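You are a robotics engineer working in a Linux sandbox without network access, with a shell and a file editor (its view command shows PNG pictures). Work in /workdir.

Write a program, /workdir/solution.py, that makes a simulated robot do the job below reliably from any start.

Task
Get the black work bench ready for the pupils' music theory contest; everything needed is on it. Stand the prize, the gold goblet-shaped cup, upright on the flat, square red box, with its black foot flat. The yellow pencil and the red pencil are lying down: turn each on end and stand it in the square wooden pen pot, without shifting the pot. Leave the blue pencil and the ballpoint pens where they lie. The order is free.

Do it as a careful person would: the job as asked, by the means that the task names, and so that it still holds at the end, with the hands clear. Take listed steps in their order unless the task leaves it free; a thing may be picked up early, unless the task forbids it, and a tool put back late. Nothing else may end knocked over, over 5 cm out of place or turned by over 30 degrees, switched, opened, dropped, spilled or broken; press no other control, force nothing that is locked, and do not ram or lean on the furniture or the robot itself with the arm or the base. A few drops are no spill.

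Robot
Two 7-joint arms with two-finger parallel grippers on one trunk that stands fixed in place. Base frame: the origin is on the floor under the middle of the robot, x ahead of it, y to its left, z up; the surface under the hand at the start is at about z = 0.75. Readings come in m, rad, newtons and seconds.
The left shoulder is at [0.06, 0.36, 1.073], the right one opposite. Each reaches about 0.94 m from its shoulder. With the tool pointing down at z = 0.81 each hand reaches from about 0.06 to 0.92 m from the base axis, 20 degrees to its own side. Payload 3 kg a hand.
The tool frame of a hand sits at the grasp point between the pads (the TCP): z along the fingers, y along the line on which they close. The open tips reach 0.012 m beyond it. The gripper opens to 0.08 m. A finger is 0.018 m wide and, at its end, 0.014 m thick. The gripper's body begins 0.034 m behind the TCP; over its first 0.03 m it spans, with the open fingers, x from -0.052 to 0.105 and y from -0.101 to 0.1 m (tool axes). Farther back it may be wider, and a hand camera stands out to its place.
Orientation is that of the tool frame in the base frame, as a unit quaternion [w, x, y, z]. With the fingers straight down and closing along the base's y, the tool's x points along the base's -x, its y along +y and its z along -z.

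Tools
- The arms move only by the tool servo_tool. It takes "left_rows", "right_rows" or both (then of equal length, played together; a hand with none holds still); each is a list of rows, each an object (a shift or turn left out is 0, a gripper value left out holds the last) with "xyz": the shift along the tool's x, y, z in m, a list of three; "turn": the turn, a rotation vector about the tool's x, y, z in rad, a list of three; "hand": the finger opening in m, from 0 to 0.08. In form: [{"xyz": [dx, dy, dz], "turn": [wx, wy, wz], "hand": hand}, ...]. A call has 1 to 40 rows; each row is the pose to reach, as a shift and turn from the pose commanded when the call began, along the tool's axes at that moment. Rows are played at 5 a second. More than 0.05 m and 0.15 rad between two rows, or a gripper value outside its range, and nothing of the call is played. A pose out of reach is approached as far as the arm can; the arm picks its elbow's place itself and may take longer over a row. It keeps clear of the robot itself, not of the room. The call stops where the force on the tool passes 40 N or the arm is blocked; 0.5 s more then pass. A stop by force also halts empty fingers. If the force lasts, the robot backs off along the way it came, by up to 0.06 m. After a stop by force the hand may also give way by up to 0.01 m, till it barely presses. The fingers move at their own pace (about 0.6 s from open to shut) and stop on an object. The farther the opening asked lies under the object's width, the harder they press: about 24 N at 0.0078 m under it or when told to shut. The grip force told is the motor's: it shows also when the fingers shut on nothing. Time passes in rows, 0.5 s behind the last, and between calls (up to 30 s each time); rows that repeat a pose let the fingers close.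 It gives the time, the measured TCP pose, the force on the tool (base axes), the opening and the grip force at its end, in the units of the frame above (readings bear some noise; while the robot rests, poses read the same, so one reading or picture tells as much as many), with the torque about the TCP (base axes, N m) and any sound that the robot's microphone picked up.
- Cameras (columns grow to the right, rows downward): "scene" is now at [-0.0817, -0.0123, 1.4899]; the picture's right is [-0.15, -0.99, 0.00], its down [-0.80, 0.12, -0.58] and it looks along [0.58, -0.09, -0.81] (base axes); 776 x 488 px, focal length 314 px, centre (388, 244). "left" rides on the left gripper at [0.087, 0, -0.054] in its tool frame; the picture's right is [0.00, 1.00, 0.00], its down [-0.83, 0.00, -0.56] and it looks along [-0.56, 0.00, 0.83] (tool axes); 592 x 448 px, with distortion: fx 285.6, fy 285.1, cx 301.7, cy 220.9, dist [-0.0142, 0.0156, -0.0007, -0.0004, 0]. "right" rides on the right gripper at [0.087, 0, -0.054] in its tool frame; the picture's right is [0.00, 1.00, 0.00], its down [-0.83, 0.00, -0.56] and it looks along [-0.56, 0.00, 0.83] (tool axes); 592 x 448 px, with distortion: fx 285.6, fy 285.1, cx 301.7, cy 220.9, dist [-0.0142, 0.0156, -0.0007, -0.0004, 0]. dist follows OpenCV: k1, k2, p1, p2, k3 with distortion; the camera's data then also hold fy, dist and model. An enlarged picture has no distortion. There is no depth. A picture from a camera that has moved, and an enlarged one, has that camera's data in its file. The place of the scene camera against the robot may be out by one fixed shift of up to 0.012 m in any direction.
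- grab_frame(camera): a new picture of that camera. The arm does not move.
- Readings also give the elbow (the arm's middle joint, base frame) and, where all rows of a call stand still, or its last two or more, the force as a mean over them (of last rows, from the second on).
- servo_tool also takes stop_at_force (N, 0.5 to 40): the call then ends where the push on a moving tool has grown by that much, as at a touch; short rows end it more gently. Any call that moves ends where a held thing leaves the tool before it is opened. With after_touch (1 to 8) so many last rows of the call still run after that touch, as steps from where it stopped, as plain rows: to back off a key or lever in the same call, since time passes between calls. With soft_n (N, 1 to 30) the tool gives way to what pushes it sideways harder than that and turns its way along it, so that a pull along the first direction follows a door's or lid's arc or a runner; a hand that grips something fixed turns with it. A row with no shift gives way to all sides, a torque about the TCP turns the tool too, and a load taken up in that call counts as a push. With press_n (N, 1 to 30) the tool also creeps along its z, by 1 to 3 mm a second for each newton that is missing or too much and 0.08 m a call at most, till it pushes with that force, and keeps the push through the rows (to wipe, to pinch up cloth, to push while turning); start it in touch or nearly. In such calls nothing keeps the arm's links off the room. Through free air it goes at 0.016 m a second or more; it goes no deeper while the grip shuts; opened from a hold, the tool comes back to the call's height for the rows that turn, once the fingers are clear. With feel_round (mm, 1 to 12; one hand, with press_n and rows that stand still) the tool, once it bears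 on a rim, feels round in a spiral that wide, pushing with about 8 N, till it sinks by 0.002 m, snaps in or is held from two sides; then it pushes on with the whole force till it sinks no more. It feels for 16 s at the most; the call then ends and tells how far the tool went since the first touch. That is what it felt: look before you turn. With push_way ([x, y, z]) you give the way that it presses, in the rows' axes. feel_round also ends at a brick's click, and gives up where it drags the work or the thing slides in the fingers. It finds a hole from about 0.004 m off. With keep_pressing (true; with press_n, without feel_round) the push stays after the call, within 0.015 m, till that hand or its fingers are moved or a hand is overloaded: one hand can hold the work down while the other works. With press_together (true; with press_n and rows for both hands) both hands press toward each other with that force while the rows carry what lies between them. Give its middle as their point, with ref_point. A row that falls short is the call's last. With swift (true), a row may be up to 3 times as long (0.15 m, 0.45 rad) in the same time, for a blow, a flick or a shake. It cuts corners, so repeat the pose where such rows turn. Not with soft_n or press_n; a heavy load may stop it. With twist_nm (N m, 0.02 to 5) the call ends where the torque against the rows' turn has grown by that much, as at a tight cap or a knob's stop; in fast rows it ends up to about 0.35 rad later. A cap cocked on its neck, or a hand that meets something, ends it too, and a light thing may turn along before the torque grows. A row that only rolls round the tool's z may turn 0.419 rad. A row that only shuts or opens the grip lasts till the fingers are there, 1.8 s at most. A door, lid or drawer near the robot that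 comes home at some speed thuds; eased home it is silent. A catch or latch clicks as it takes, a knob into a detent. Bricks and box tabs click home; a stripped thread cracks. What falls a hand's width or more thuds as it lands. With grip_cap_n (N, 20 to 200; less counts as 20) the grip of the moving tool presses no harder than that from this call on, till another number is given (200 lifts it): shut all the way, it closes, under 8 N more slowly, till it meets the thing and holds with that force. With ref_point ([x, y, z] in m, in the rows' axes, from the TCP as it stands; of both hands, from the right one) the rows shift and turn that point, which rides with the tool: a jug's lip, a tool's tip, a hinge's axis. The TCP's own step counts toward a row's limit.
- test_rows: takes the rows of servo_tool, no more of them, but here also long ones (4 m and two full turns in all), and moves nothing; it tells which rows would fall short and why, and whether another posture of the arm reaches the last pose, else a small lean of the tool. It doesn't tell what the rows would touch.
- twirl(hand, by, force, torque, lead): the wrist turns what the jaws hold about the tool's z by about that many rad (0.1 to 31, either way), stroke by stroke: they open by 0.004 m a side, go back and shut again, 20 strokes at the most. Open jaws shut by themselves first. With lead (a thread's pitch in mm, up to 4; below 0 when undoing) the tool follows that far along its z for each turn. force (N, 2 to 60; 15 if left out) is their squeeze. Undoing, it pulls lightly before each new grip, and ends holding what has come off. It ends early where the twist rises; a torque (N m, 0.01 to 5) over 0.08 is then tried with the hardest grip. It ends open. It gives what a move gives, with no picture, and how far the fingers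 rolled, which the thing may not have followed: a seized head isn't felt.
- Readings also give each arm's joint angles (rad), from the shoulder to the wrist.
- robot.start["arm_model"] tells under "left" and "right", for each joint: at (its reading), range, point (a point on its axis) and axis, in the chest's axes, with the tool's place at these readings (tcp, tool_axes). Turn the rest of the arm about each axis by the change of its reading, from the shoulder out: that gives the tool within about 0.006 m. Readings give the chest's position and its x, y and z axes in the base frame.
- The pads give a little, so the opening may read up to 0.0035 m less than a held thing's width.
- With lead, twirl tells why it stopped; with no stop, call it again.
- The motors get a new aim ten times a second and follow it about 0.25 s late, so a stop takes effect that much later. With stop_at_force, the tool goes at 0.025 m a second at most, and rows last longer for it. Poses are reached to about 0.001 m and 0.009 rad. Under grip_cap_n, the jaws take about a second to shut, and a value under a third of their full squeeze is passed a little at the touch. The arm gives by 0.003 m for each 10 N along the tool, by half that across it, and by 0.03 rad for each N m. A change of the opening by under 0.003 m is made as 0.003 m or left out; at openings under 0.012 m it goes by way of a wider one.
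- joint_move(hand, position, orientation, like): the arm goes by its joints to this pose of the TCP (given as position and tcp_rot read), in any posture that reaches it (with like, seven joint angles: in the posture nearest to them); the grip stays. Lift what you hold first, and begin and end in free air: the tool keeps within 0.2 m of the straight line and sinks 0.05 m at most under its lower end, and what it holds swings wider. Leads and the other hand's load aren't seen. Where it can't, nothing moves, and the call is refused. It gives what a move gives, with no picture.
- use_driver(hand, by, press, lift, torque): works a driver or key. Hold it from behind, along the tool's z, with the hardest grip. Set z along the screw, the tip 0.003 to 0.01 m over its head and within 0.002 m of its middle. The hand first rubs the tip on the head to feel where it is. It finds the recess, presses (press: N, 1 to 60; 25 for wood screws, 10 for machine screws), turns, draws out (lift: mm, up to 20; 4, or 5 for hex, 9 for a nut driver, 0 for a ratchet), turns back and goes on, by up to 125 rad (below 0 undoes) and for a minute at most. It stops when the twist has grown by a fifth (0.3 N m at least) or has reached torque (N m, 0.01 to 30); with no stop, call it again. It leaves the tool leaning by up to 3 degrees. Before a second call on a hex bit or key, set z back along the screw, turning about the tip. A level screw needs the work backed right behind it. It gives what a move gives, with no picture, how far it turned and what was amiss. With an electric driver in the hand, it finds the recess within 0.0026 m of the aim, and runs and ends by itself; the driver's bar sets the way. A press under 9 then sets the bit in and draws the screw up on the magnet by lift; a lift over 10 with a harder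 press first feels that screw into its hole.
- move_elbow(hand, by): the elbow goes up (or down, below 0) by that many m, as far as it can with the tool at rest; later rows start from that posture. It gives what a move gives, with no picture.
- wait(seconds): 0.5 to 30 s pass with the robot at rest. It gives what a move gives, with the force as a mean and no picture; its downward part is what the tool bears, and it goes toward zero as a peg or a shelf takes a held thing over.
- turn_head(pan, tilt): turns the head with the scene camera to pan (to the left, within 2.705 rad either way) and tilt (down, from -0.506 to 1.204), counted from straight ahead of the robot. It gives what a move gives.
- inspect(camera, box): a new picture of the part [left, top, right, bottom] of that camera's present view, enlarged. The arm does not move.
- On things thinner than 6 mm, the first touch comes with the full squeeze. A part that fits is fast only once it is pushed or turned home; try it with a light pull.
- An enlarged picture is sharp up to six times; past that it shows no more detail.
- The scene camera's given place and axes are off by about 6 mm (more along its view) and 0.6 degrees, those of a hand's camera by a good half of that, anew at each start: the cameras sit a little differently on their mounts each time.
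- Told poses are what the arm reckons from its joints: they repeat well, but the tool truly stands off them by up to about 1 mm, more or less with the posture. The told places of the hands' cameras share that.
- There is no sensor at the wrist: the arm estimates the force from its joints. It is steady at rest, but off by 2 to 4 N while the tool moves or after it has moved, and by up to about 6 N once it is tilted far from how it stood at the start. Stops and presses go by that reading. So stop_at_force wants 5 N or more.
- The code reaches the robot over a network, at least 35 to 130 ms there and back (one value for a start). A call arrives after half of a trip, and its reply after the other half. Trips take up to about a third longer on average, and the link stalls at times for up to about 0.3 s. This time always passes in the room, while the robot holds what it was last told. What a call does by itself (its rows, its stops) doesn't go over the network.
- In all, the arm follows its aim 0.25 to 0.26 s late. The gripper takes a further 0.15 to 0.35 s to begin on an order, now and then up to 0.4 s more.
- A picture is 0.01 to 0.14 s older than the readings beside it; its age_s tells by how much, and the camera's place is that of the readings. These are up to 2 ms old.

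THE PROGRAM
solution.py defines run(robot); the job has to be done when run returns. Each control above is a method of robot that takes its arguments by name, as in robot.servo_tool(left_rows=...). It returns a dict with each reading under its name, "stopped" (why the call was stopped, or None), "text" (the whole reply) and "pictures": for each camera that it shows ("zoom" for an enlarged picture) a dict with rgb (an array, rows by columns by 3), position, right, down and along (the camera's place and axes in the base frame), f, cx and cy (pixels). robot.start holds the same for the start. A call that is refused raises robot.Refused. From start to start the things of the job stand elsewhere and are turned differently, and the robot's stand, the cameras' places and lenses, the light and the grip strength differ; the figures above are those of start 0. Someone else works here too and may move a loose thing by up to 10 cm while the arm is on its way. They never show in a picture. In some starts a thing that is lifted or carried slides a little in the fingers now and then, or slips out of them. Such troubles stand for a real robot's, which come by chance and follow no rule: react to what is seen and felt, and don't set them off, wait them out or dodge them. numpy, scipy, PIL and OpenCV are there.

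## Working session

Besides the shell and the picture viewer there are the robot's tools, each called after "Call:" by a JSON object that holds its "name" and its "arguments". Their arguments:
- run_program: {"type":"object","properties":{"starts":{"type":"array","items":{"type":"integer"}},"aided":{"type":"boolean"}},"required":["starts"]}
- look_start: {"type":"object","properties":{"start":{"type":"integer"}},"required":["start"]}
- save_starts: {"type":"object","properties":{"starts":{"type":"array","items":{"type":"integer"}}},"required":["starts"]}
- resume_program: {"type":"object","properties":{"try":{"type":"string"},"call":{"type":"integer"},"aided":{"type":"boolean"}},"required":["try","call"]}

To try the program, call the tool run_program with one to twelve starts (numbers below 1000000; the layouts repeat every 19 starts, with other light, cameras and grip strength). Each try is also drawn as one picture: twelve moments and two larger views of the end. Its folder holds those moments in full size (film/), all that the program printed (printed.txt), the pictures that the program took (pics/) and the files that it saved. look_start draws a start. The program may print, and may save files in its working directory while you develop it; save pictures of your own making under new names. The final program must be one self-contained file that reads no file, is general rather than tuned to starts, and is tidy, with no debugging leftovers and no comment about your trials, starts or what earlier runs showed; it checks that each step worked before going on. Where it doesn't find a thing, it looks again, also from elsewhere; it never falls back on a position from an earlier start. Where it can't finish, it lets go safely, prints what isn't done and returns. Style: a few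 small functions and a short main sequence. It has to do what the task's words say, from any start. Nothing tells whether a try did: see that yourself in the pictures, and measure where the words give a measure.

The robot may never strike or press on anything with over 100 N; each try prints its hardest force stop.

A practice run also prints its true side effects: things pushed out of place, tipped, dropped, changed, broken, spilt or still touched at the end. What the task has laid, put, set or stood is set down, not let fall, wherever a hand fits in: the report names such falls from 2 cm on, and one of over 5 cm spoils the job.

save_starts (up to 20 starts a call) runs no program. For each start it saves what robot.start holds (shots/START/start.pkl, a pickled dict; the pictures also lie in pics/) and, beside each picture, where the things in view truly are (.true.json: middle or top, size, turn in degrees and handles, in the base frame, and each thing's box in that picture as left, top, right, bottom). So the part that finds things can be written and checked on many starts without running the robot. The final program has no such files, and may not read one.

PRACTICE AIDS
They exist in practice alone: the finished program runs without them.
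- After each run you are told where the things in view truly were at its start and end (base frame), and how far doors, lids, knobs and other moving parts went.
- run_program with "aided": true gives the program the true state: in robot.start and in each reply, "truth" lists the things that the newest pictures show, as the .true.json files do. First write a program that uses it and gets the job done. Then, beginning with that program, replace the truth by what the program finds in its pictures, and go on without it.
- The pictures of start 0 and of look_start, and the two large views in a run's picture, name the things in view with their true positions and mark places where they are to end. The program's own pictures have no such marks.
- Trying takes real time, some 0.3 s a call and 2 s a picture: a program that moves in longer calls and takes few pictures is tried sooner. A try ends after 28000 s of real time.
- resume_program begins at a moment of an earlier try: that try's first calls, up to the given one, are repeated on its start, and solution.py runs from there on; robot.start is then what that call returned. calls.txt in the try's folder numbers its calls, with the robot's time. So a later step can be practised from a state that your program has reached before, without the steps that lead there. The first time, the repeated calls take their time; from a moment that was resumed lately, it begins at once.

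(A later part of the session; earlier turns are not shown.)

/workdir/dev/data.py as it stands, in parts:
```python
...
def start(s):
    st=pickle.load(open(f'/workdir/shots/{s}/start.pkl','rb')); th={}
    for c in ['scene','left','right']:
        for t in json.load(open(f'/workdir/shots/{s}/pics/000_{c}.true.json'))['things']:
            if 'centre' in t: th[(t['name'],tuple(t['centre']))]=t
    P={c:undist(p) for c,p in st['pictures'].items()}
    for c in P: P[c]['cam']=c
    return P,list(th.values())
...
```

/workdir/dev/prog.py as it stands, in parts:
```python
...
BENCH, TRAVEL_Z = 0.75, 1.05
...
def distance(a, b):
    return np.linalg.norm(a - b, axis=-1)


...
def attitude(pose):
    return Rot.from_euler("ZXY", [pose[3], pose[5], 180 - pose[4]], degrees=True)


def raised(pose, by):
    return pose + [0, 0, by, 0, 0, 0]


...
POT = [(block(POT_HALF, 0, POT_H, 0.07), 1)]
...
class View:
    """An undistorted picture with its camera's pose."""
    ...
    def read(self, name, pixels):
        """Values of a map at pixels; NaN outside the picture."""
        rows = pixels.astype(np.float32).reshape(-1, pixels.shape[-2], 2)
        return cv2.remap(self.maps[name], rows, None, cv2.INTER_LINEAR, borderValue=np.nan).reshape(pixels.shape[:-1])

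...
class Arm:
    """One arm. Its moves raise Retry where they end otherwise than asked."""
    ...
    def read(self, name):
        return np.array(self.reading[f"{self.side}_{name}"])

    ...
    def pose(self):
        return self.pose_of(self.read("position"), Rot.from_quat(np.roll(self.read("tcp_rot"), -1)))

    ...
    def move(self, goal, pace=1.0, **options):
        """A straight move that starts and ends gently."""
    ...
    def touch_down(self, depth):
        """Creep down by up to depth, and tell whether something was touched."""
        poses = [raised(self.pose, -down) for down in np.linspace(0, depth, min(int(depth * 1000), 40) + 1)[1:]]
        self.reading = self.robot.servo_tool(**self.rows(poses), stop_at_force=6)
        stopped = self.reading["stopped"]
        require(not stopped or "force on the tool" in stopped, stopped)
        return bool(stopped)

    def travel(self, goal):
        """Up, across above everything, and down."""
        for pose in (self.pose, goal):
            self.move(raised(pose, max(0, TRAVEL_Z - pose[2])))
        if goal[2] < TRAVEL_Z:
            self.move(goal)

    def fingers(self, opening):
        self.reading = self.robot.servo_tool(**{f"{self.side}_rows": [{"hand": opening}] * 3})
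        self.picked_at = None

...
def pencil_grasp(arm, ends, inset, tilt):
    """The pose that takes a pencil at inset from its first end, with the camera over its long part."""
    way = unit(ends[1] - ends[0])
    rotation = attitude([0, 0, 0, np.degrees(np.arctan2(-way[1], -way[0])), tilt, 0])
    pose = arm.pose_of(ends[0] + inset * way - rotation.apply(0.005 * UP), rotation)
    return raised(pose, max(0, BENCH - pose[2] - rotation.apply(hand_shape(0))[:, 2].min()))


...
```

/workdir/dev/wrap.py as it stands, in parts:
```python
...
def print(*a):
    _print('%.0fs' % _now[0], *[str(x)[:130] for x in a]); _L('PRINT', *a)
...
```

```bash
cd /workdir && for r in 007_start11 007_start12 007_start2; do echo == $r; python3 - <<EOF
import re
cur=[]
for l in open('runs/$r/log.txt'):
    m=re.match(r'(\d+) ([\d.]+) l .* w (\S+) (\S+) q',l)
    if not m: continue
    w,f=float(m[3]),float(m[4])
    if f>15:
        if not cur: t0=float(m[2])
        cur.append('%.1f@%.0f'%(w*1000,float(m[2])-t0))
    elif cur: print('t0',t0,*cur); cur=[]
EOF
done
cat > dev/pics.py <<'EOF'
import pickle,cv2,numpy as np,sys
def load(run):
    P,E=pickle.load(open(f'/workdir/runs/{run}/p.pkl','rb'))
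    for p in P: p['rgb']=cv2.imdecode(p['png'],1)
    return P,E
def views(run,idx,PE=None):
    import prog
    P,E=PE or load(run); out=[]
    for i in idx:
        e=[x for n,x in E if n<=i+9]; e=(e[-1] if e else E[0][1])
        out.append(prog.View(P[i]['cam'],P[i],e[P[i]['cam']]))
    return out
if __name__=='__main__':
    P,E=load(sys.argv[1]); ims=[cv2.resize(P[int(i)]['rgb'],(560,420),interpolation=cv2.INTER_AREA) for i in sys.argv[2:]]
    while len(ims)%3: ims.append(ims[0]*0)
    cv2.imwrite('/tmp/a.png',np.vstack([np.hstack(ims[k:k+3]) for k in range(0,len(ims),3)])[...,::-1])
EOF
python3 dev/pics.py 007_start11 24 25 26 33 34 35 67 76 38
```

```text
== 007_start11
t0 139.1 6.7@0 6.7@3 6.7@4 0.0@7
t0 185.6 6.4@0 6.4@3 6.4@4 6.4@12 6.4@15 6.4@18 6.4@19 6.4@22 6.4@23 6.4@28 6.4@34
t0 357.1 6.7@0 6.7@2 6.7@4 5.9@13 5.9@16 0.0@18
t0 416.4 6.7@0 6.7@3 6.7@4 6.7@5 6.7@10 6.7@15 6.7@19 6.7@22 6.7@23 6.7@27 6.7@28 6.7@32 6.7@38
== 007_start12
t0 227.5 6.9@0 6.9@2 6.9@4 6.9@5 6.9@14 6.9@17 0.0@19
t0 924.5 6.9@0 6.9@3 0.0@4
t0 1036.6 6.9@0 6.9@3 6.9@4 0.0@12
== 007_start2
t0 146.3 6.8@0 6.8@2 6.8@4 6.8@5 6.8@14 6.8@17 6.8@20 6.8@21 6.8@24 6.8@25 6.8@30 6.8@35
t0 221.9 6.8@0 6.1@3 6.1@4 6.1@5 0.0@14
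t0 279.3 6.8@0 6.8@3 6.8@5 6.8@6 5.8@12 5.8@21 5.8@25 5.8@27 5.8@28 5.8@31 5.8@32 5.8@33 5.8@38 5.8@42
```

View /tmp/a.png

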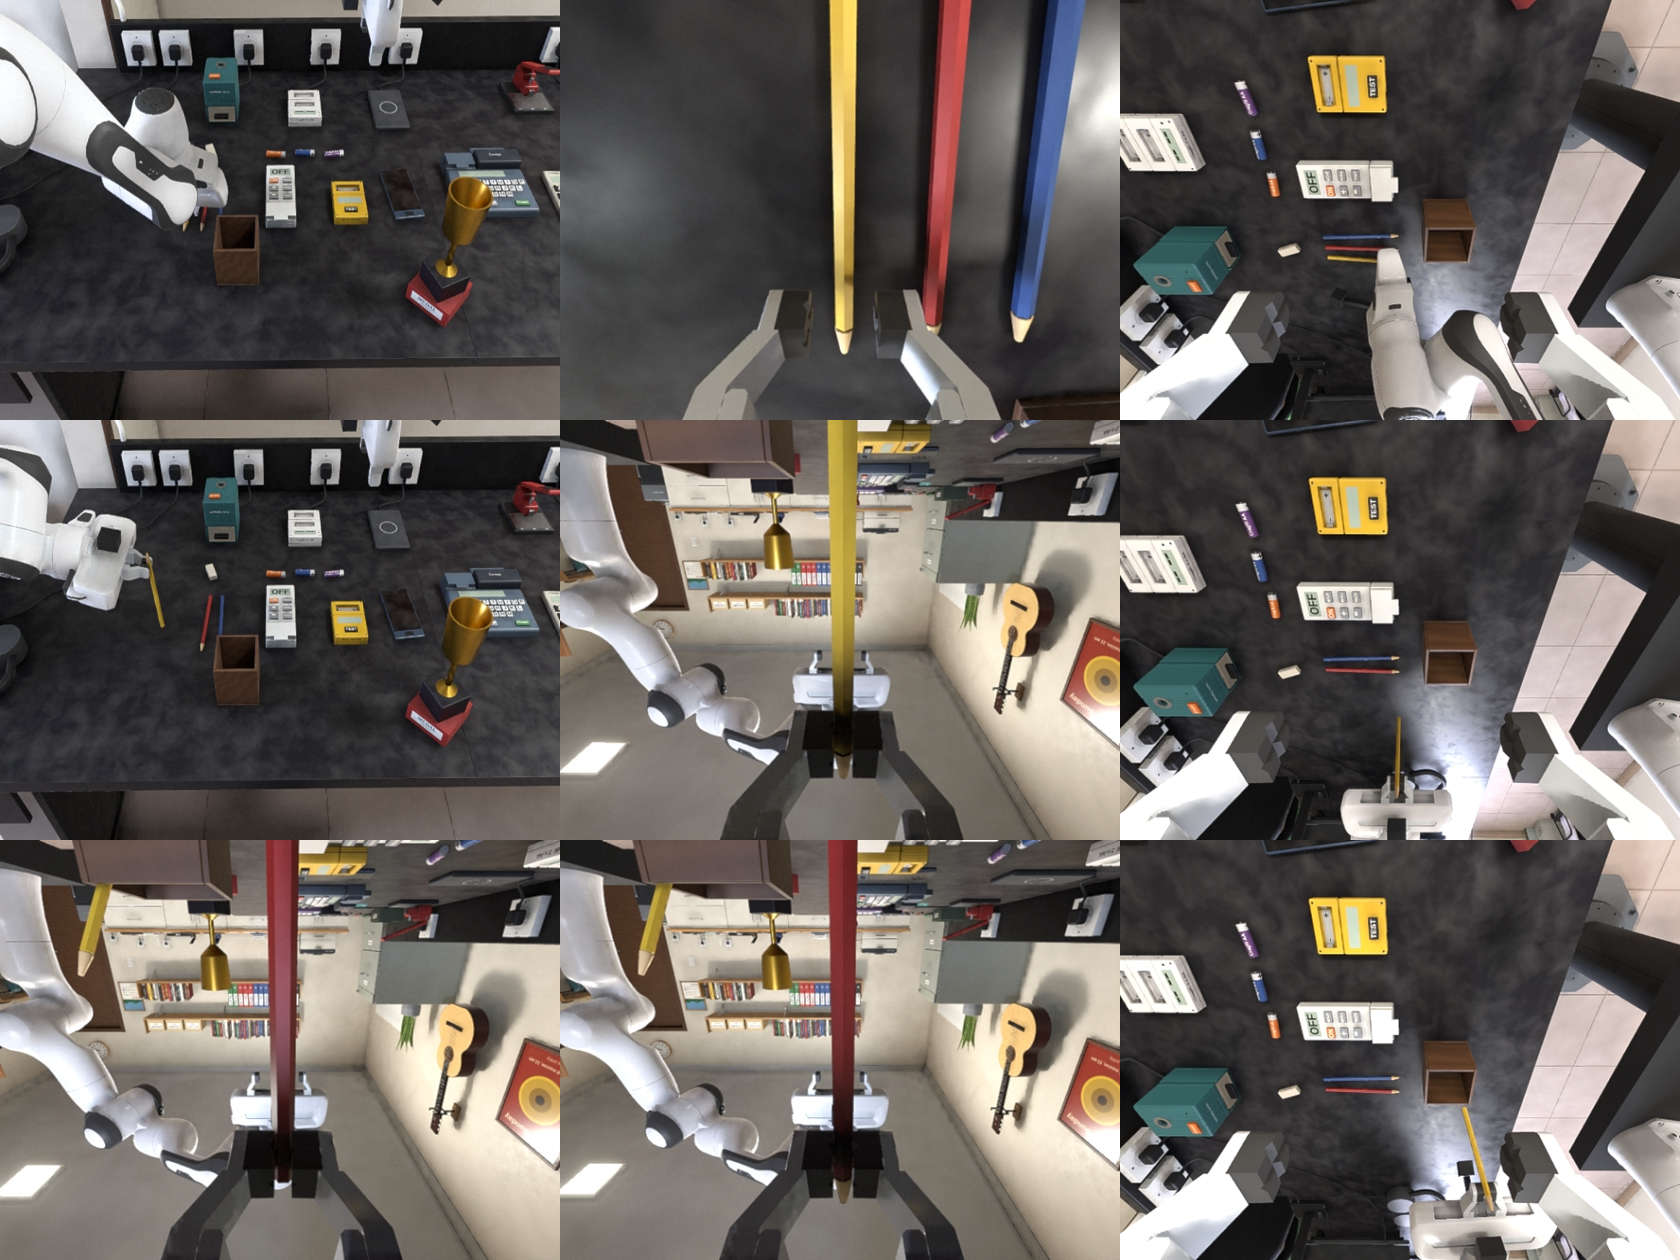

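```bash
cd /workdir && cat > dev/exp1.py <<'EOF'


def run(robot):
    log = open('log.txt', 'w')
    def L(*a): log.write(' '.join(map(str, a)) + '\n'); log.flush()
    arm, other = Arm(robot, 'left'), Arm(robot, 'right')
    robot.turn_head(pan=0.0, tilt=0.8)
    def truth(cam):
        return [t for t in robot.grab_frame(camera=cam)['truth'] if t['name'] == 'pencil' and 'centre' in t]
    other.travel(np.array([0.66, -0.16, 1.14, 90, 0, 0]))
    arm.travel(np.array([0.66, 0.36, 1.13, -90, 5, 0]))
    first = max(truth('left'), key=lambda t: t['centre'][1]); home = np.array(first['centre']) + [-0.06, 0.09, 0]
    def state():
        t = min(truth('left'), key=lambda t: distance(np.array(t['centre']), arm.pose[:3]))
        return np.round(attitude(arm.pose).inv().apply(np.array(t['centre']) - arm.pose[:3]) * 1000).tolist(), t['yaw'], t['tilt']
    settings = [('t12 shut', -12, 0.042, 0.001, 0.0, 200), ('t0 press shut', 0, 0.042, 0, 0.0, 200), ('t12 w4', -12, 0.042, 0, 0.004, 200),
                ('t12 cap20', -12, 0.042, 0, 0.0, 20), ('t0 mid shut', 0, 0.0, 0, 0.0, 200), ('t30 press shut', -30, 0.042, 0, 0.0, 200)]
    k = int(robot.start['left_position'][0] * 1e4) % len(settings)
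    for name, tilt, off, lift, w, cap in settings[k:] + settings[:k]:
        try:
            t = max(truth('left'), key=lambda t: t['centre'][1]); a = np.radians((t['yaw'] + 90) % 180 - 90); d = np.array([np.cos(a), np.sin(a), 0])
            c = np.array(t['centre']); g = pencil_grasp(arm, np.array([c - off * d, c + 0.1 * d]), 0, tilt)
            arm.fingers(0.024); arm.move(raised(g, 0.12)); arm.move(raised(g, 0.012), pace=0.5); arm.touch_down(0.02)
            if lift: arm.move(raised(arm.pose, lift))
            z = arm.pose[2]
            arm.reading = robot.servo_tool(left_rows=[{'hand': w}] * 5, grip_cap_n=cap)
            t0 = arm.reading['t']; out = '%s z%.1f w%.1f f%.0f' % (name, (z - BENCH) * 1000, arm.read('grip_width') * 1000, arm.read('finger_force'))
            arm.move(raised(arm.pose, 0.04)); out += ' %s' % (state(),); last = arm.read('grip_width')
            base = np.r_[home[:2], 0.81, -180, tilt, 0]
            try:
                for i in range(10):
                    arm.move(base + ([-0.1, 0.03, 0.0, 0, 0, 0] if i % 2 else [0, 0, 0.01, 0, 0, 0]), pace=0.5)
                    if abs(arm.read('grip_width') - last) > 0.00015:
                        last = arm.read('grip_width'); out += ' | %.0fs w%.1f %s' % (arm.reading['t'] - t0, last * 1000, state())
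                out += ' | KEPT %.0fs %s' % (arm.reading['t'] - t0, state())
                arm.move(np.r_[arm.pose[:2], z + 0.01, -180, tilt, 0]); arm.touch_down(0.02)
            except Retry as e:
                out += ' | LOST %.0fs' % (arm.reading['t'] - t0)
            L(out)
        except (Retry, ValueError) as e:
            L(name, 'failed', str(e)[:80])
        arm.fingers(0.024); arm.move(raised(arm.pose, 0.15)); arm.move(np.r_[home[:2] + [-0.05, 0], 1.0, -180, -10, 0])
EOF
cat dev/prog.py dev/exp1.py > solution.py
```

```text
(no output)
```

Call:
{"name": "run_program", "arguments": {"starts": [11,12,4,7], "aided": true}}

```text
start 11: the program ran to its end; ended at 262 s after 139 calls; force stops 0; side effects: none; picture: runs/008_start11/film.png
truly, at the start (base frame, m): cup trophy middle [0.493, -0.056, 0.85], turned 22.0 degrees; medal box middle [0.52, -0.324, 0.767], turned -135.0 degrees; pencil middle [0.76, 0.202, 0.754], turned -6.0 degrees; pen pot top [0.59, 0.08, 0.755], turned 0.0 degrees; pencil middle [0.76, 0.167, 0.754], turned -2.0 degrees; pen pot middle [0.59, 0.08, 0.795], turned 0.0 degrees; battery tester test key middle [0.713, -0.17, 0.774], slid to -0.0 (shut 0.0, open 0.003); mobile phone home key middle [0.716, -0.307, 0.759], slid to -0.0 (shut 0.0, open 0.001); battery tester middle [0.748, -0.17, 0.761], turned -90.0 degrees; mobile phone middle [0.78, -0.3, 0.754], turned -84.0 degrees; label printer power key middle [0.724, -0.444, 0.776], slid to -0.0 (shut 0.0, open 0.003); battery tester bay spring middle [0.78, -0.145, 0.768], slid to -0.0 (shut 0.0, open 0.003); pencil middle [0.76, 0.132, 0.754], turned 2.0 degrees; label printer letter z key middle [0.749, -0.442, 0.776], slid to -0.0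 (shut 0.0, open 0.003); label printer letter a key middle [0.767, -0.437, 0.776], slid to -0.0 (shut 0.0, open 0.003); label printer letter x key middle [0.749, -0.459, 0.776], slid to -0.0 (shut 0.0, open 0.003)
truly, at the end (base frame, m): cup trophy middle [0.493, -0.056, 0.85], turned 22.0 degrees; medal box middle [0.52, -0.324, 0.767], turned -135.0 degrees; pencil middle [0.644, 0.32, 0.754], turned -1.0 degrees; pencil middle [0.76, 0.167, 0.754], turned -2.0 degrees; pen pot middle [0.59, 0.08, 0.795], turned 0.0 degrees; pencil middle [0.76, 0.132, 0.754], turned 2.0 degrees; battery tester test key middle [0.713, -0.17, 0.774], slid to -0.0 (shut 0.0, open 0.003); air conditioner remote battery cover middle [0.704, -0.01, 0.78], turned to 0.0 degrees (shut 0.0, open 115.0); air conditioner remote cooler key middle [0.752, 0.006, 0.774], slid to -0.0 (shut 0.0, open 0.003); pencil eraser middle [0.92, 0.17, 0.756], turned 20.0 degrees; air conditioner remote warmer key middle [0.776, 0.006, 0.774], slid to -0.0 (shut 0.0, open 0.003); battery tester middle [0.748, -0.17, 0.761], turned -90.0 degrees; battery tester bay spring middle [0.78, -0.145, 0.768], slid to -0.0 (shut 0.0, open 0.003); air conditioner remote power key middle [0.8, 0.006, 0.774], slid to -0.0 (shut 0.0, open 0.003); air conditioner remote timer key middle [0.752, -0.026, 0.774], slid to -0.0 (shut 0.0, open 0.003); air conditioner remote middle [0.77, -0.01, 0.761], turned -90.0 degrees
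truly, parts that move: battery tester test key slides from 0 (shut) to 3 (open) mm: -0 at the start, -0 to -0 on the way, -0 at the end; mobile phone home key slides from 0 (shut) to 1 (open) mm: -0 at the start, -0 to -0 on the way, -0 at the end; label printer power key slides from 0 (shut) to 3 (open) mm: -0 at the start, -0 to -0 on the way, -0 at the end; battery tester bay spring slides from 0 (shut) to 3 (open) mm: -0 at the start, -0 to -0 on the way, -0 at the end; label printer letter z key slides from 0 (shut) to 3 (open) mm: -0 at the start, -0 to -0 on the way, -0 at the end; label printer letter a key slides from 0 (shut) to 3 (open) mm: -0 at the start, -0 to -0 on the way, -0 at the end; label printer letter x key slides from 0 (shut) to 3 (open) mm: -0 at the start, -0 to -0 on the way, -0 at the end; air conditioner remote battery cover turns from 0 (shut) to 115 (open) degrees: 0 at the start, 0 to 0 on the way, 0 at the end

start 12: the program ran to its end; ended at 237 s after 129 calls; force stops 0; side effects: none; picture: runs/008_start12/film.png
truly, at the start (base frame, m): cup trophy middle [0.519, -0.112, 0.85], turned -153.0 degrees; medal box middle [0.64, -0.319, 0.767], turned -131.0 degrees; pencil middle [0.81, 0.152, 0.754], turned -6.0 degrees; pen pot top [0.64, 0.03, 0.755], turned 0.0 degrees; pencil middle [0.81, 0.117, 0.754], turned -2.0 degrees; pen pot middle [0.64, 0.03, 0.795], turned 0.0 degrees; mobile phone home key middle [0.766, -0.357, 0.759], slid to -0.0 (shut 0.0, open 0.001); battery tester test key middle [0.763, -0.22, 0.774], slid to -0.0 (shut 0.0, open 0.003); label printer power key middle [0.774, -0.494, 0.776], slid to -0.0 (shut 0.0, open 0.003); label printer letter z key middle [0.799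, -0.492, 0.776], slid to -0.0 (shut 0.0, open 0.003); label printer letter x key middle [0.799, -0.509, 0.776], slid to -0.0 (shut 0.0, open 0.003); label printer clear key middle [0.774, -0.54, 0.776], slid to -0.0 (shut 0.0, open 0.003); label printer letter a key middle [0.817, -0.487, 0.776], slid to -0.0 (shut 0.0, open 0.003); mobile phone middle [0.83, -0.35, 0.754], turned -84.0 degrees; battery tester middle [0.798, -0.22, 0.761], turned -90.0 degrees; label printer letter c key middle [0.799, -0.526, 0.776], slid to -0.0 (shut 0.0, open 0.003)
truly, at the end (base frame, m): cup trophy middle [0.519, -0.112, 0.85], turned -153.0 degrees; medal box middle [0.64, -0.319, 0.767], turned -131.0 degrees; pencil middle [0.693, 0.271, 0.754], turned 0.0 degrees; pencil middle [0.81, 0.117, 0.754], turned -2.0 degrees; pen pot middle [0.64, 0.03, 0.795], turned 0.0 degrees; pencil middle [0.81, 0.082, 0.754], turned 2.0 degrees; air conditioner remote battery cover middle [0.754, -0.06, 0.78], turned to 0.0 degrees (shut 0.0, open 115.0); air conditioner remote cooler key middle [0.802, -0.044, 0.774], slid to -0.0 (shut 0.0, open 0.003); pencil eraser middle [0.97, 0.12, 0.756], turned 20.0 degrees; air conditioner remote warmer key middle [0.826, -0.044, 0.774], slid to -0.0 (shut 0.0, open 0.003); battery tester test key middle [0.763, -0.22, 0.774], slid to -0.0 (shut 0.0, open 0.003); air conditioner remote power key middle [0.85, -0.044, 0.774], slid to -0.0 (shut 0.0, open 0.003); air conditioner remote timer key middle [0.802, -0.076, 0.774], slid to -0.0 (shut 0.0, open 0.003); air conditioner remote middle [0.82, -0.06, 0.761], turned -90.0 degrees; battery tester middle [0.798, -0.22, 0.761], turned -90.0 degrees; air conditioner remote swing key middle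 [0.826, -0.076, 0.774], slid to -0.0 (shut 0.0, open 0.003)
truly, parts that move: mobile phone home key slides from 0 (shut) to 1 (open) mm: -0 at the start, -0 to -0 on the way, -0 at the end; battery tester test key slides from 0 (shut) to 3 (open) mm: -0 at the start, -0 to -0 on the way, -0 at the end; label printer power key slides from 0 (shut) to 3 (open) mm: -0 at the start, -0 to -0 on the way, -0 at the end; label printer letter z key slides from 0 (shut) to 3 (open) mm: -0 at the start, -0 to -0 on the way, -0 at the end; label printer letter x key slides from 0 (shut) to 3 (open) mm: -0 at the start, -0 to -0 on the way, -0 at the end; label printer clear key slides from 0 (shut) to 3 (open) mm: -0 at the start, -0 to -0 on the way, -0 at the end; label printer letter a key slides from 0 (shut) to 3 (open) mm: -0 at the start, -0 to -0 on the way, -0 at the end; label printer letter c key slides from 0 (shut) to 3 (open) mm: -0 at the start, -0 to -0 on the way, -0 at the end

start 4: the program ran to its end; ended at 293 s after 160 calls; force stops 0; side effects: none; picture: runs/008_start4/film.png
truly, at the start (base frame, m): cup trophy middle [0.652, -0.22, 0.85], turned -108.0 degrees; medal box middle [0.491, -0.254, 0.767], turned -3.0 degrees; pencil middle [0.81, 0.252, 0.754], turned -6.0 degrees; pencil middle [0.81, 0.217, 0.754], turned -2.0 degrees; pen pot middle [0.64, 0.13, 0.795], turned 0.0 degrees; battery tester test key middle [0.763, -0.12, 0.774], slid to -0.0 (shut 0.0, open 0.003); mobile phone home key middle [0.766, -0.257, 0.759], slid to -0.0 (shut 0.0, open 0.001); battery tester middle [0.798, -0.12, 0.761], turned -90.0 degrees
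truly, at the end (base frame, m): cup trophy middle [0.652, -0.22, 0.85], turned -108.0 degrees; medal box middle [0.491, -0.254, 0.767], turned -3.0 degrees; pencil middle [0.693, 0.375, 0.754], turned 0.0 degrees; pencil middle [0.81, 0.217, 0.754], turned -2.0 degrees; pen pot middle [0.64, 0.13, 0.795], turned 0.0 degrees; pencil middle [0.81, 0.182, 0.754], turned 2.0 degrees; air conditioner remote battery cover middle [0.754, 0.04, 0.78], turned to 0.0 degrees (shut 0.0, open 115.0); air conditioner remote cooler key middle [0.802, 0.056, 0.774], slid to -0.0 (shut 0.0, open 0.003); battery tester test key middle [0.763, -0.12, 0.774], slid to -0.0 (shut 0.0, open 0.003); pencil eraser middle [0.97, 0.22, 0.756], turned 20.0 degrees; air conditioner remote warmer key middle [0.826, 0.056, 0.774], slid to -0.0 (shut 0.0, open 0.003); air conditioner remote power key middle [0.85, 0.056, 0.774], slid to -0.0 (shut 0.0, open 0.003); air conditioner remote timer key middle [0.802, 0.024, 0.774], slid to -0.0 (shut 0.0, open 0.003); air conditioner remote middle [0.82, 0.04, 0.761], turned -90.0 degrees; battery tester middle [0.798, -0.12, 0.761], turned -90.0 degrees; mobile phone home key middle [0.766, -0.257, 0.759], slid to -0.0 (shut 0.0, open 0.001)
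truly, parts that move: battery tester test key slides from 0 (shut) to 3 (open) mm: -0 at the start, -0 to -0 on the way, -0 at the end; mobile phone home key slides from 0 (shut) to 1 (open) mm: -0 at the start, -0 to -0 on the way, -0 at the end; air conditioner remote battery cover turns from 0 (shut) to 115 (open) degrees: 0 at the start, 0 to 0 on the way, 0 at the end; air conditioner remote timer key slides from 0 (shut) to 3 (open) mm: -0 at the start, -0 to -0 on the way, -0 at the end; air conditioner remote swing key slides from 0 (shut) to 3 (open) mm: -0 at the start, -0 to -0 on the way, -0 at the end; label printer power key slides from 0 (shut) to 3 (open) mm: -0 at the start, -0 to -0 on the way, -0 at the end; air conditioner remote cooler key slides from 0 (shut) to 3 (open) mm: -0 at the start, -0 to -0 on the way, -0 at the end; air conditioner remote warmer key slides from 0 (shut) to 3 (open) mm: -0 at the start, -0 to -0 on the way, -0 at the end

start 7: the program ran to its end; ended at 292 s after 153 calls; force stops 0; side effects: none; picture: runs/008_start7/film.png
truly, at the start (base frame, m): cup trophy middle [0.422, -0.07, 0.85], turned -131.0 degrees; medal box middle [0.584, -0.435, 0.767], turned -167.0 degrees; pencil middle [0.71, 0.152, 0.754], turned -6.0 degrees; pen pot top [0.54, 0.03, 0.755], turned 0.0 degrees; pencil middle [0.71, 0.117, 0.754], turned -2.0 degrees; pen pot middle [0.54, 0.03, 0.795], turned 0.0 degrees; pencil middle [0.71, 0.082, 0.754], turned 2.0 degrees; mobile phone home key middle [0.666, -0.357, 0.759], slid to -0.0 (shut 0.0, open 0.001); battery tester test key middle [0.663, -0.22, 0.774], slid to -0.0 (shut 0.0, open 0.003); label printer power key middle [0.674, -0.494, 0.776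], slid to -0.0 (shut 0.0, open 0.003); battery tester middle [0.698, -0.22, 0.761], turned -90.0 degrees; label printer letter z key middle [0.699, -0.492, 0.776], slid to -0.0 (shut 0.0, open 0.003); mobile phone middle [0.73, -0.35, 0.754], turned -84.0 degrees; label printer letter a key middle [0.717, -0.487, 0.776], slid to -0.0 (shut 0.0, open 0.003); label printer letter x key middle [0.699, -0.509, 0.776], slid to -0.0 (shut 0.0, open 0.003); label printer letter q key middle [0.735, -0.482, 0.776], slid to -0.0 (shut 0.0, open 0.003)
truly, at the end (base frame, m): cup trophy middle [0.422, -0.07, 0.85], turned -131.0 degrees; medal box middle [0.584, -0.435, 0.767], turned -167.0 degrees; pencil middle [0.592, 0.271, 0.754], turned 0.0 degrees; pencil middle [0.71, 0.117, 0.754], turned -2.0 degrees; pen pot middle [0.54, 0.03, 0.795], turned 0.0 degrees; pencil middle [0.71, 0.082, 0.754], turned 2.0 degrees; battery tester test key middle [0.663, -0.22, 0.774], slid to -0.0 (shut 0.0, open 0.003); air conditioner remote battery cover middle [0.654, -0.06, 0.78], turned to 0.0 degrees (shut 0.0, open 115.0); air conditioner remote cooler key middle [0.702, -0.044, 0.774], slid to -0.0 (shut 0.0, open 0.003); air conditioner remote timer key middle [0.702, -0.076, 0.774], slid to -0.0 (shut 0.0, open 0.003); battery tester bay spring middle [0.73, -0.195, 0.768], slid to -0.0 (shut 0.0, open 0.003); air conditioner remote swing key middle [0.726, -0.076, 0.774], slid to -0.0 (shut 0.0, open 0.003); pencil eraser middle [0.87, 0.12, 0.756], turned 20.0 degrees; air conditioner remote warmer key middle [0.726, -0.044, 0.774], slid to -0.0 (shut 0.0, open 0.003); battery tester middle [0.698, -0.22, 0.761], turned -90.0 degrees; air conditioner remote mode key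 middle [0.75, -0.076, 0.774], slid to -0.0 (shut 0.0, open 0.003)
truly, parts that move: mobile phone home key slides from 0 (shut) to 1 (open) mm: -0 at the start, -0 to -0 on the way, -0 at the end; battery tester test key slides from 0 (shut) to 3 (open) mm: -0 at the start, -0 to -0 on the way, -0 at the end; label printer power key slides from 0 (shut) to 3 (open) mm: -0 at the start, -0 to -0 on the way, -0 at the end; label printer letter z key slides from 0 (shut) to 3 (open) mm: -0 at the start, -0 to -0 on the way, -0 at the end; label printer letter a key slides from 0 (shut) to 3 (open) mm: -0 at the start, -0 to -0 on the way, -0 at the end; label printer letter x key slides from 0 (shut) to 3 (open) mm: -0 at the start, -0 to -0 on the way, -0 at the end; label printer letter q key slides from 0 (shut) to 3 (open) mm: -0 at the start, -0 to -0 on the way, -0 at the end; air conditioner remote battery cover turns from 0 (shut) to 115 (open) degrees: 0 at the start, 0 to 0 on the way, 0 at the end
```

```bash
cd /workdir; tail -n 20 runs/008_*/log.txt | sed 's/\.0,/,/g; s/\.0\]/]/g'
```

```text
==> runs/008_start11/log.txt <==
t0 mid shut z19.6 w0.0 f33 ([4, 35, 55], -2, 30) | KEPT 25s ([80, 95, 57], -7, 30)
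t30 press shut failed stopped in row 3 (left hand): the held thing left the tool; the commanded pose i
t12 shut z14.9 w6.7 f42 ([38, 1, 26], -6, 87) | KEPT 24s ([38, 0, 26], 0, 87)
t0 press shut z12.4 w6.7 f43 ([41, -0, 9], 0, 90) | KEPT 24s ([42, -0, 9], 0, 98)
t12 w4 z14.3 w7.0 f37 ([40, -0, 19], 0, 90) | 8s w6.2 ([39, 1, 20], -1, 63) | KEPT 24s ([38, 0, 23], 0, 59)
t12 cap20 z13.8 w7.0 f28 ([40, -0, 19], 0, 30) | 11s w6.2 ([40, 1, 20], 0, 1) | KEPT 24s ([40, 1, 22], 0, 2)

==> runs/008_start12/log.txt <==
t0 press shut z12.8 w6.9 f31 ([41, 0, 9], -6, 30) | KEPT 23s ([42, 0, 9], 0, 30)
t12 w4 z14.1 w6.9 f25 ([40, -0, 19], 0, 30) | 4s w7.1 ([36, 0, 29], 0, 40) | 20s w6.9 ([37, 0, 30], 0, 45) | KEPT 24s ([36, -1, 30], 0, 45)
t12 cap20 z14.2 w7.1 f22 ([39, -0, 21], 0, 5) | LOST 3s
t0 mid shut z12.5 w6.9 f30 ([0, 1, 8], 0, 30) | KEPT 23s ([1, 0, 9], 0, 30)
t30 press shut z14.9 w6.9 f31 ([33, -0, 32], 0, 30) | LOST 3s
t12 shut z15.3 w6.9 f31 ([40, -0, 22], 2, 4) | KEPT 24s ([40, -0, 22], 1, 4)

==> runs/008_start4/log.txt <==
t12 w4 z13.9 w7.0 f36 ([41, 0, 19], -6, 30) | 15s w6.1 ([40, 0, 20], 0, 55) | KEPT 24s ([40, 0, 20], 0, 56)
t12 cap20 z13.7 w7.0 f28 ([40, 0, 19], 0, 31) | 8s w6.1 ([39, 0, 21], 0, 61) | KEPT 26s ([39, 1, 22], 0, 60)
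t0 mid shut z12.4 w6.8 f43 ([0, 0, 8], -1, 31) | 12s w6.6 ([-1, -1, 8], 0, 40) | 17s w6.0 ([-0, -0, 9], 0, 59) | KEPT 24s ([-1, -0, 11], 0, 60)
t30 press shut z15.3 w6.8 f43 ([32, -0, 32], -1, 30) | 4s w6.0 ([31, 0, 34], 0, 63) | 9s w5.8 ([30, 0, 34], 0, 60) | KEPT 25s ([30, -0, 37], 0, 60)
t12 shut z14.9 w6.8 f43 ([38, -0, 22], 0, 89) | 11s w6.0 ([38, -2, 23], 0, 55) | 20s w5.8 ([38, -0, 25], 0, 59) | KEPT 25s ([38, -0, 25], 0, 59)
t0 press shut z12.4 w6.8 f43 ([42, 0, 9], 0, 30) | 6s w6.0 ([42, -1, 10], 0, 58) | KEPT 24s ([42, -0, 14], 0, 59)

==> runs/008_start7/log.txt <==
t12 w4 z13.9 w7.6 f6 ([40, 0, 19], -6, 30) | 21s w6.9 ([40, -0, 22], 0, 63) | KEPT 24s ([40, 0, 22], 0, 63)
t12 cap20 z13.8 w7.0 f22 ([39, -1, 21], 0, 118) | KEPT 24s ([39, 0, 21], 0, 118)
t0 mid shut z12.6 w7.0 f22 ([-0, 0, 9], 0, 90) | 14s w6.3 ([-0, 0, 10], 0, 58) | KEPT 23s ([-0, 1, 9], 0, 58)
t30 press shut z15.2 w0.0 f16 ([-15, -86, 50], 4, 30) | KEPT 25s ([-57, -83, 33], 4, 30)
t12 shut z14.9 w7.0 f22 ([40, -0, 20], 4, 30) | KEPT 26s ([39, -0, 19], 0, 30)
t0 press shut z12.3 w7.0 f22 ([42, -0, 9], 0, 30) | KEPT 24s ([42, -0, 8], 0, 30)
```

```bash
cd /workdir && python3 - <<'EOF'
s=open('dev/exp1.py').read()
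a=s.index("    settings = "); b=s.index("    k = int(")
s=s[:a]+"""    settings = [('t0 shut', 0, 0.035, 0, 0.0, 200), ('t0 cap20', 0, 0.035, 0, 0.0, 20), ('t0 w5', 0, 0.035, 0, 0.005, 200)] * 2
"""+s[b:]
s=s.replace("arm.move(raised(g, 0.012), pace=0.5); arm.touch_down(0.02)","arm.move(raised(g, 0.012), pace=0.5); arm.touch_down(0.02)\n            if arm.pose[2] > BENCH + 0.014: L('early touch', arm.pose); arm.touch_down(0.01)")
a=s.index("                for i in range(10):"); b=s.index("                    if abs(arm.read")
s=s[:a]+"""                up = np.r_[home[:2], 0.95, -90, 90, 0]
                for i, p in enumerate([base, up, raised(up, 0.05), up + [-0.1, -0.08, 0.05, 0, 0, 0], up + [-0.1, -0.08, -0.03, 0, 0, 0], up, base]):
                    arm.move(p, pace=0.8)
                    if i == 4: out += ' | POT %.0fs %s' % (arm.reading['t'] - t0, state())
"""+s[b:]
s=s.replace("' | LOST %.0fs' % (arm.reading['t'] - t0)","' | LOST %.0fs leg %d %s' % (arm.reading['t'] - t0, i, str(e)[:50])")
s=s.replace("arm.move(raised(arm.pose, 0.15)); arm.move(np.r_[home[:2] + [-0.05, 0], 1.0, -180, -10, 0])","arm.move(raised(arm.pose, max(0, 0.98 - arm.pose[2]))); arm.move(np.r_[home[:2] + [-0.08, 0], 1.05, -180, -10, 0])")
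s=s.replace("home = np.array(first['centre']) + [-0.06, 0.09, 0]","home = np.array(first['centre']) + [-0.06, 0.1, 0]")
open('dev/exp2.py','w').write(s)
EOF
cat dev/prog.py dev/exp2.py > solution.py
```

```text
(no output)
```

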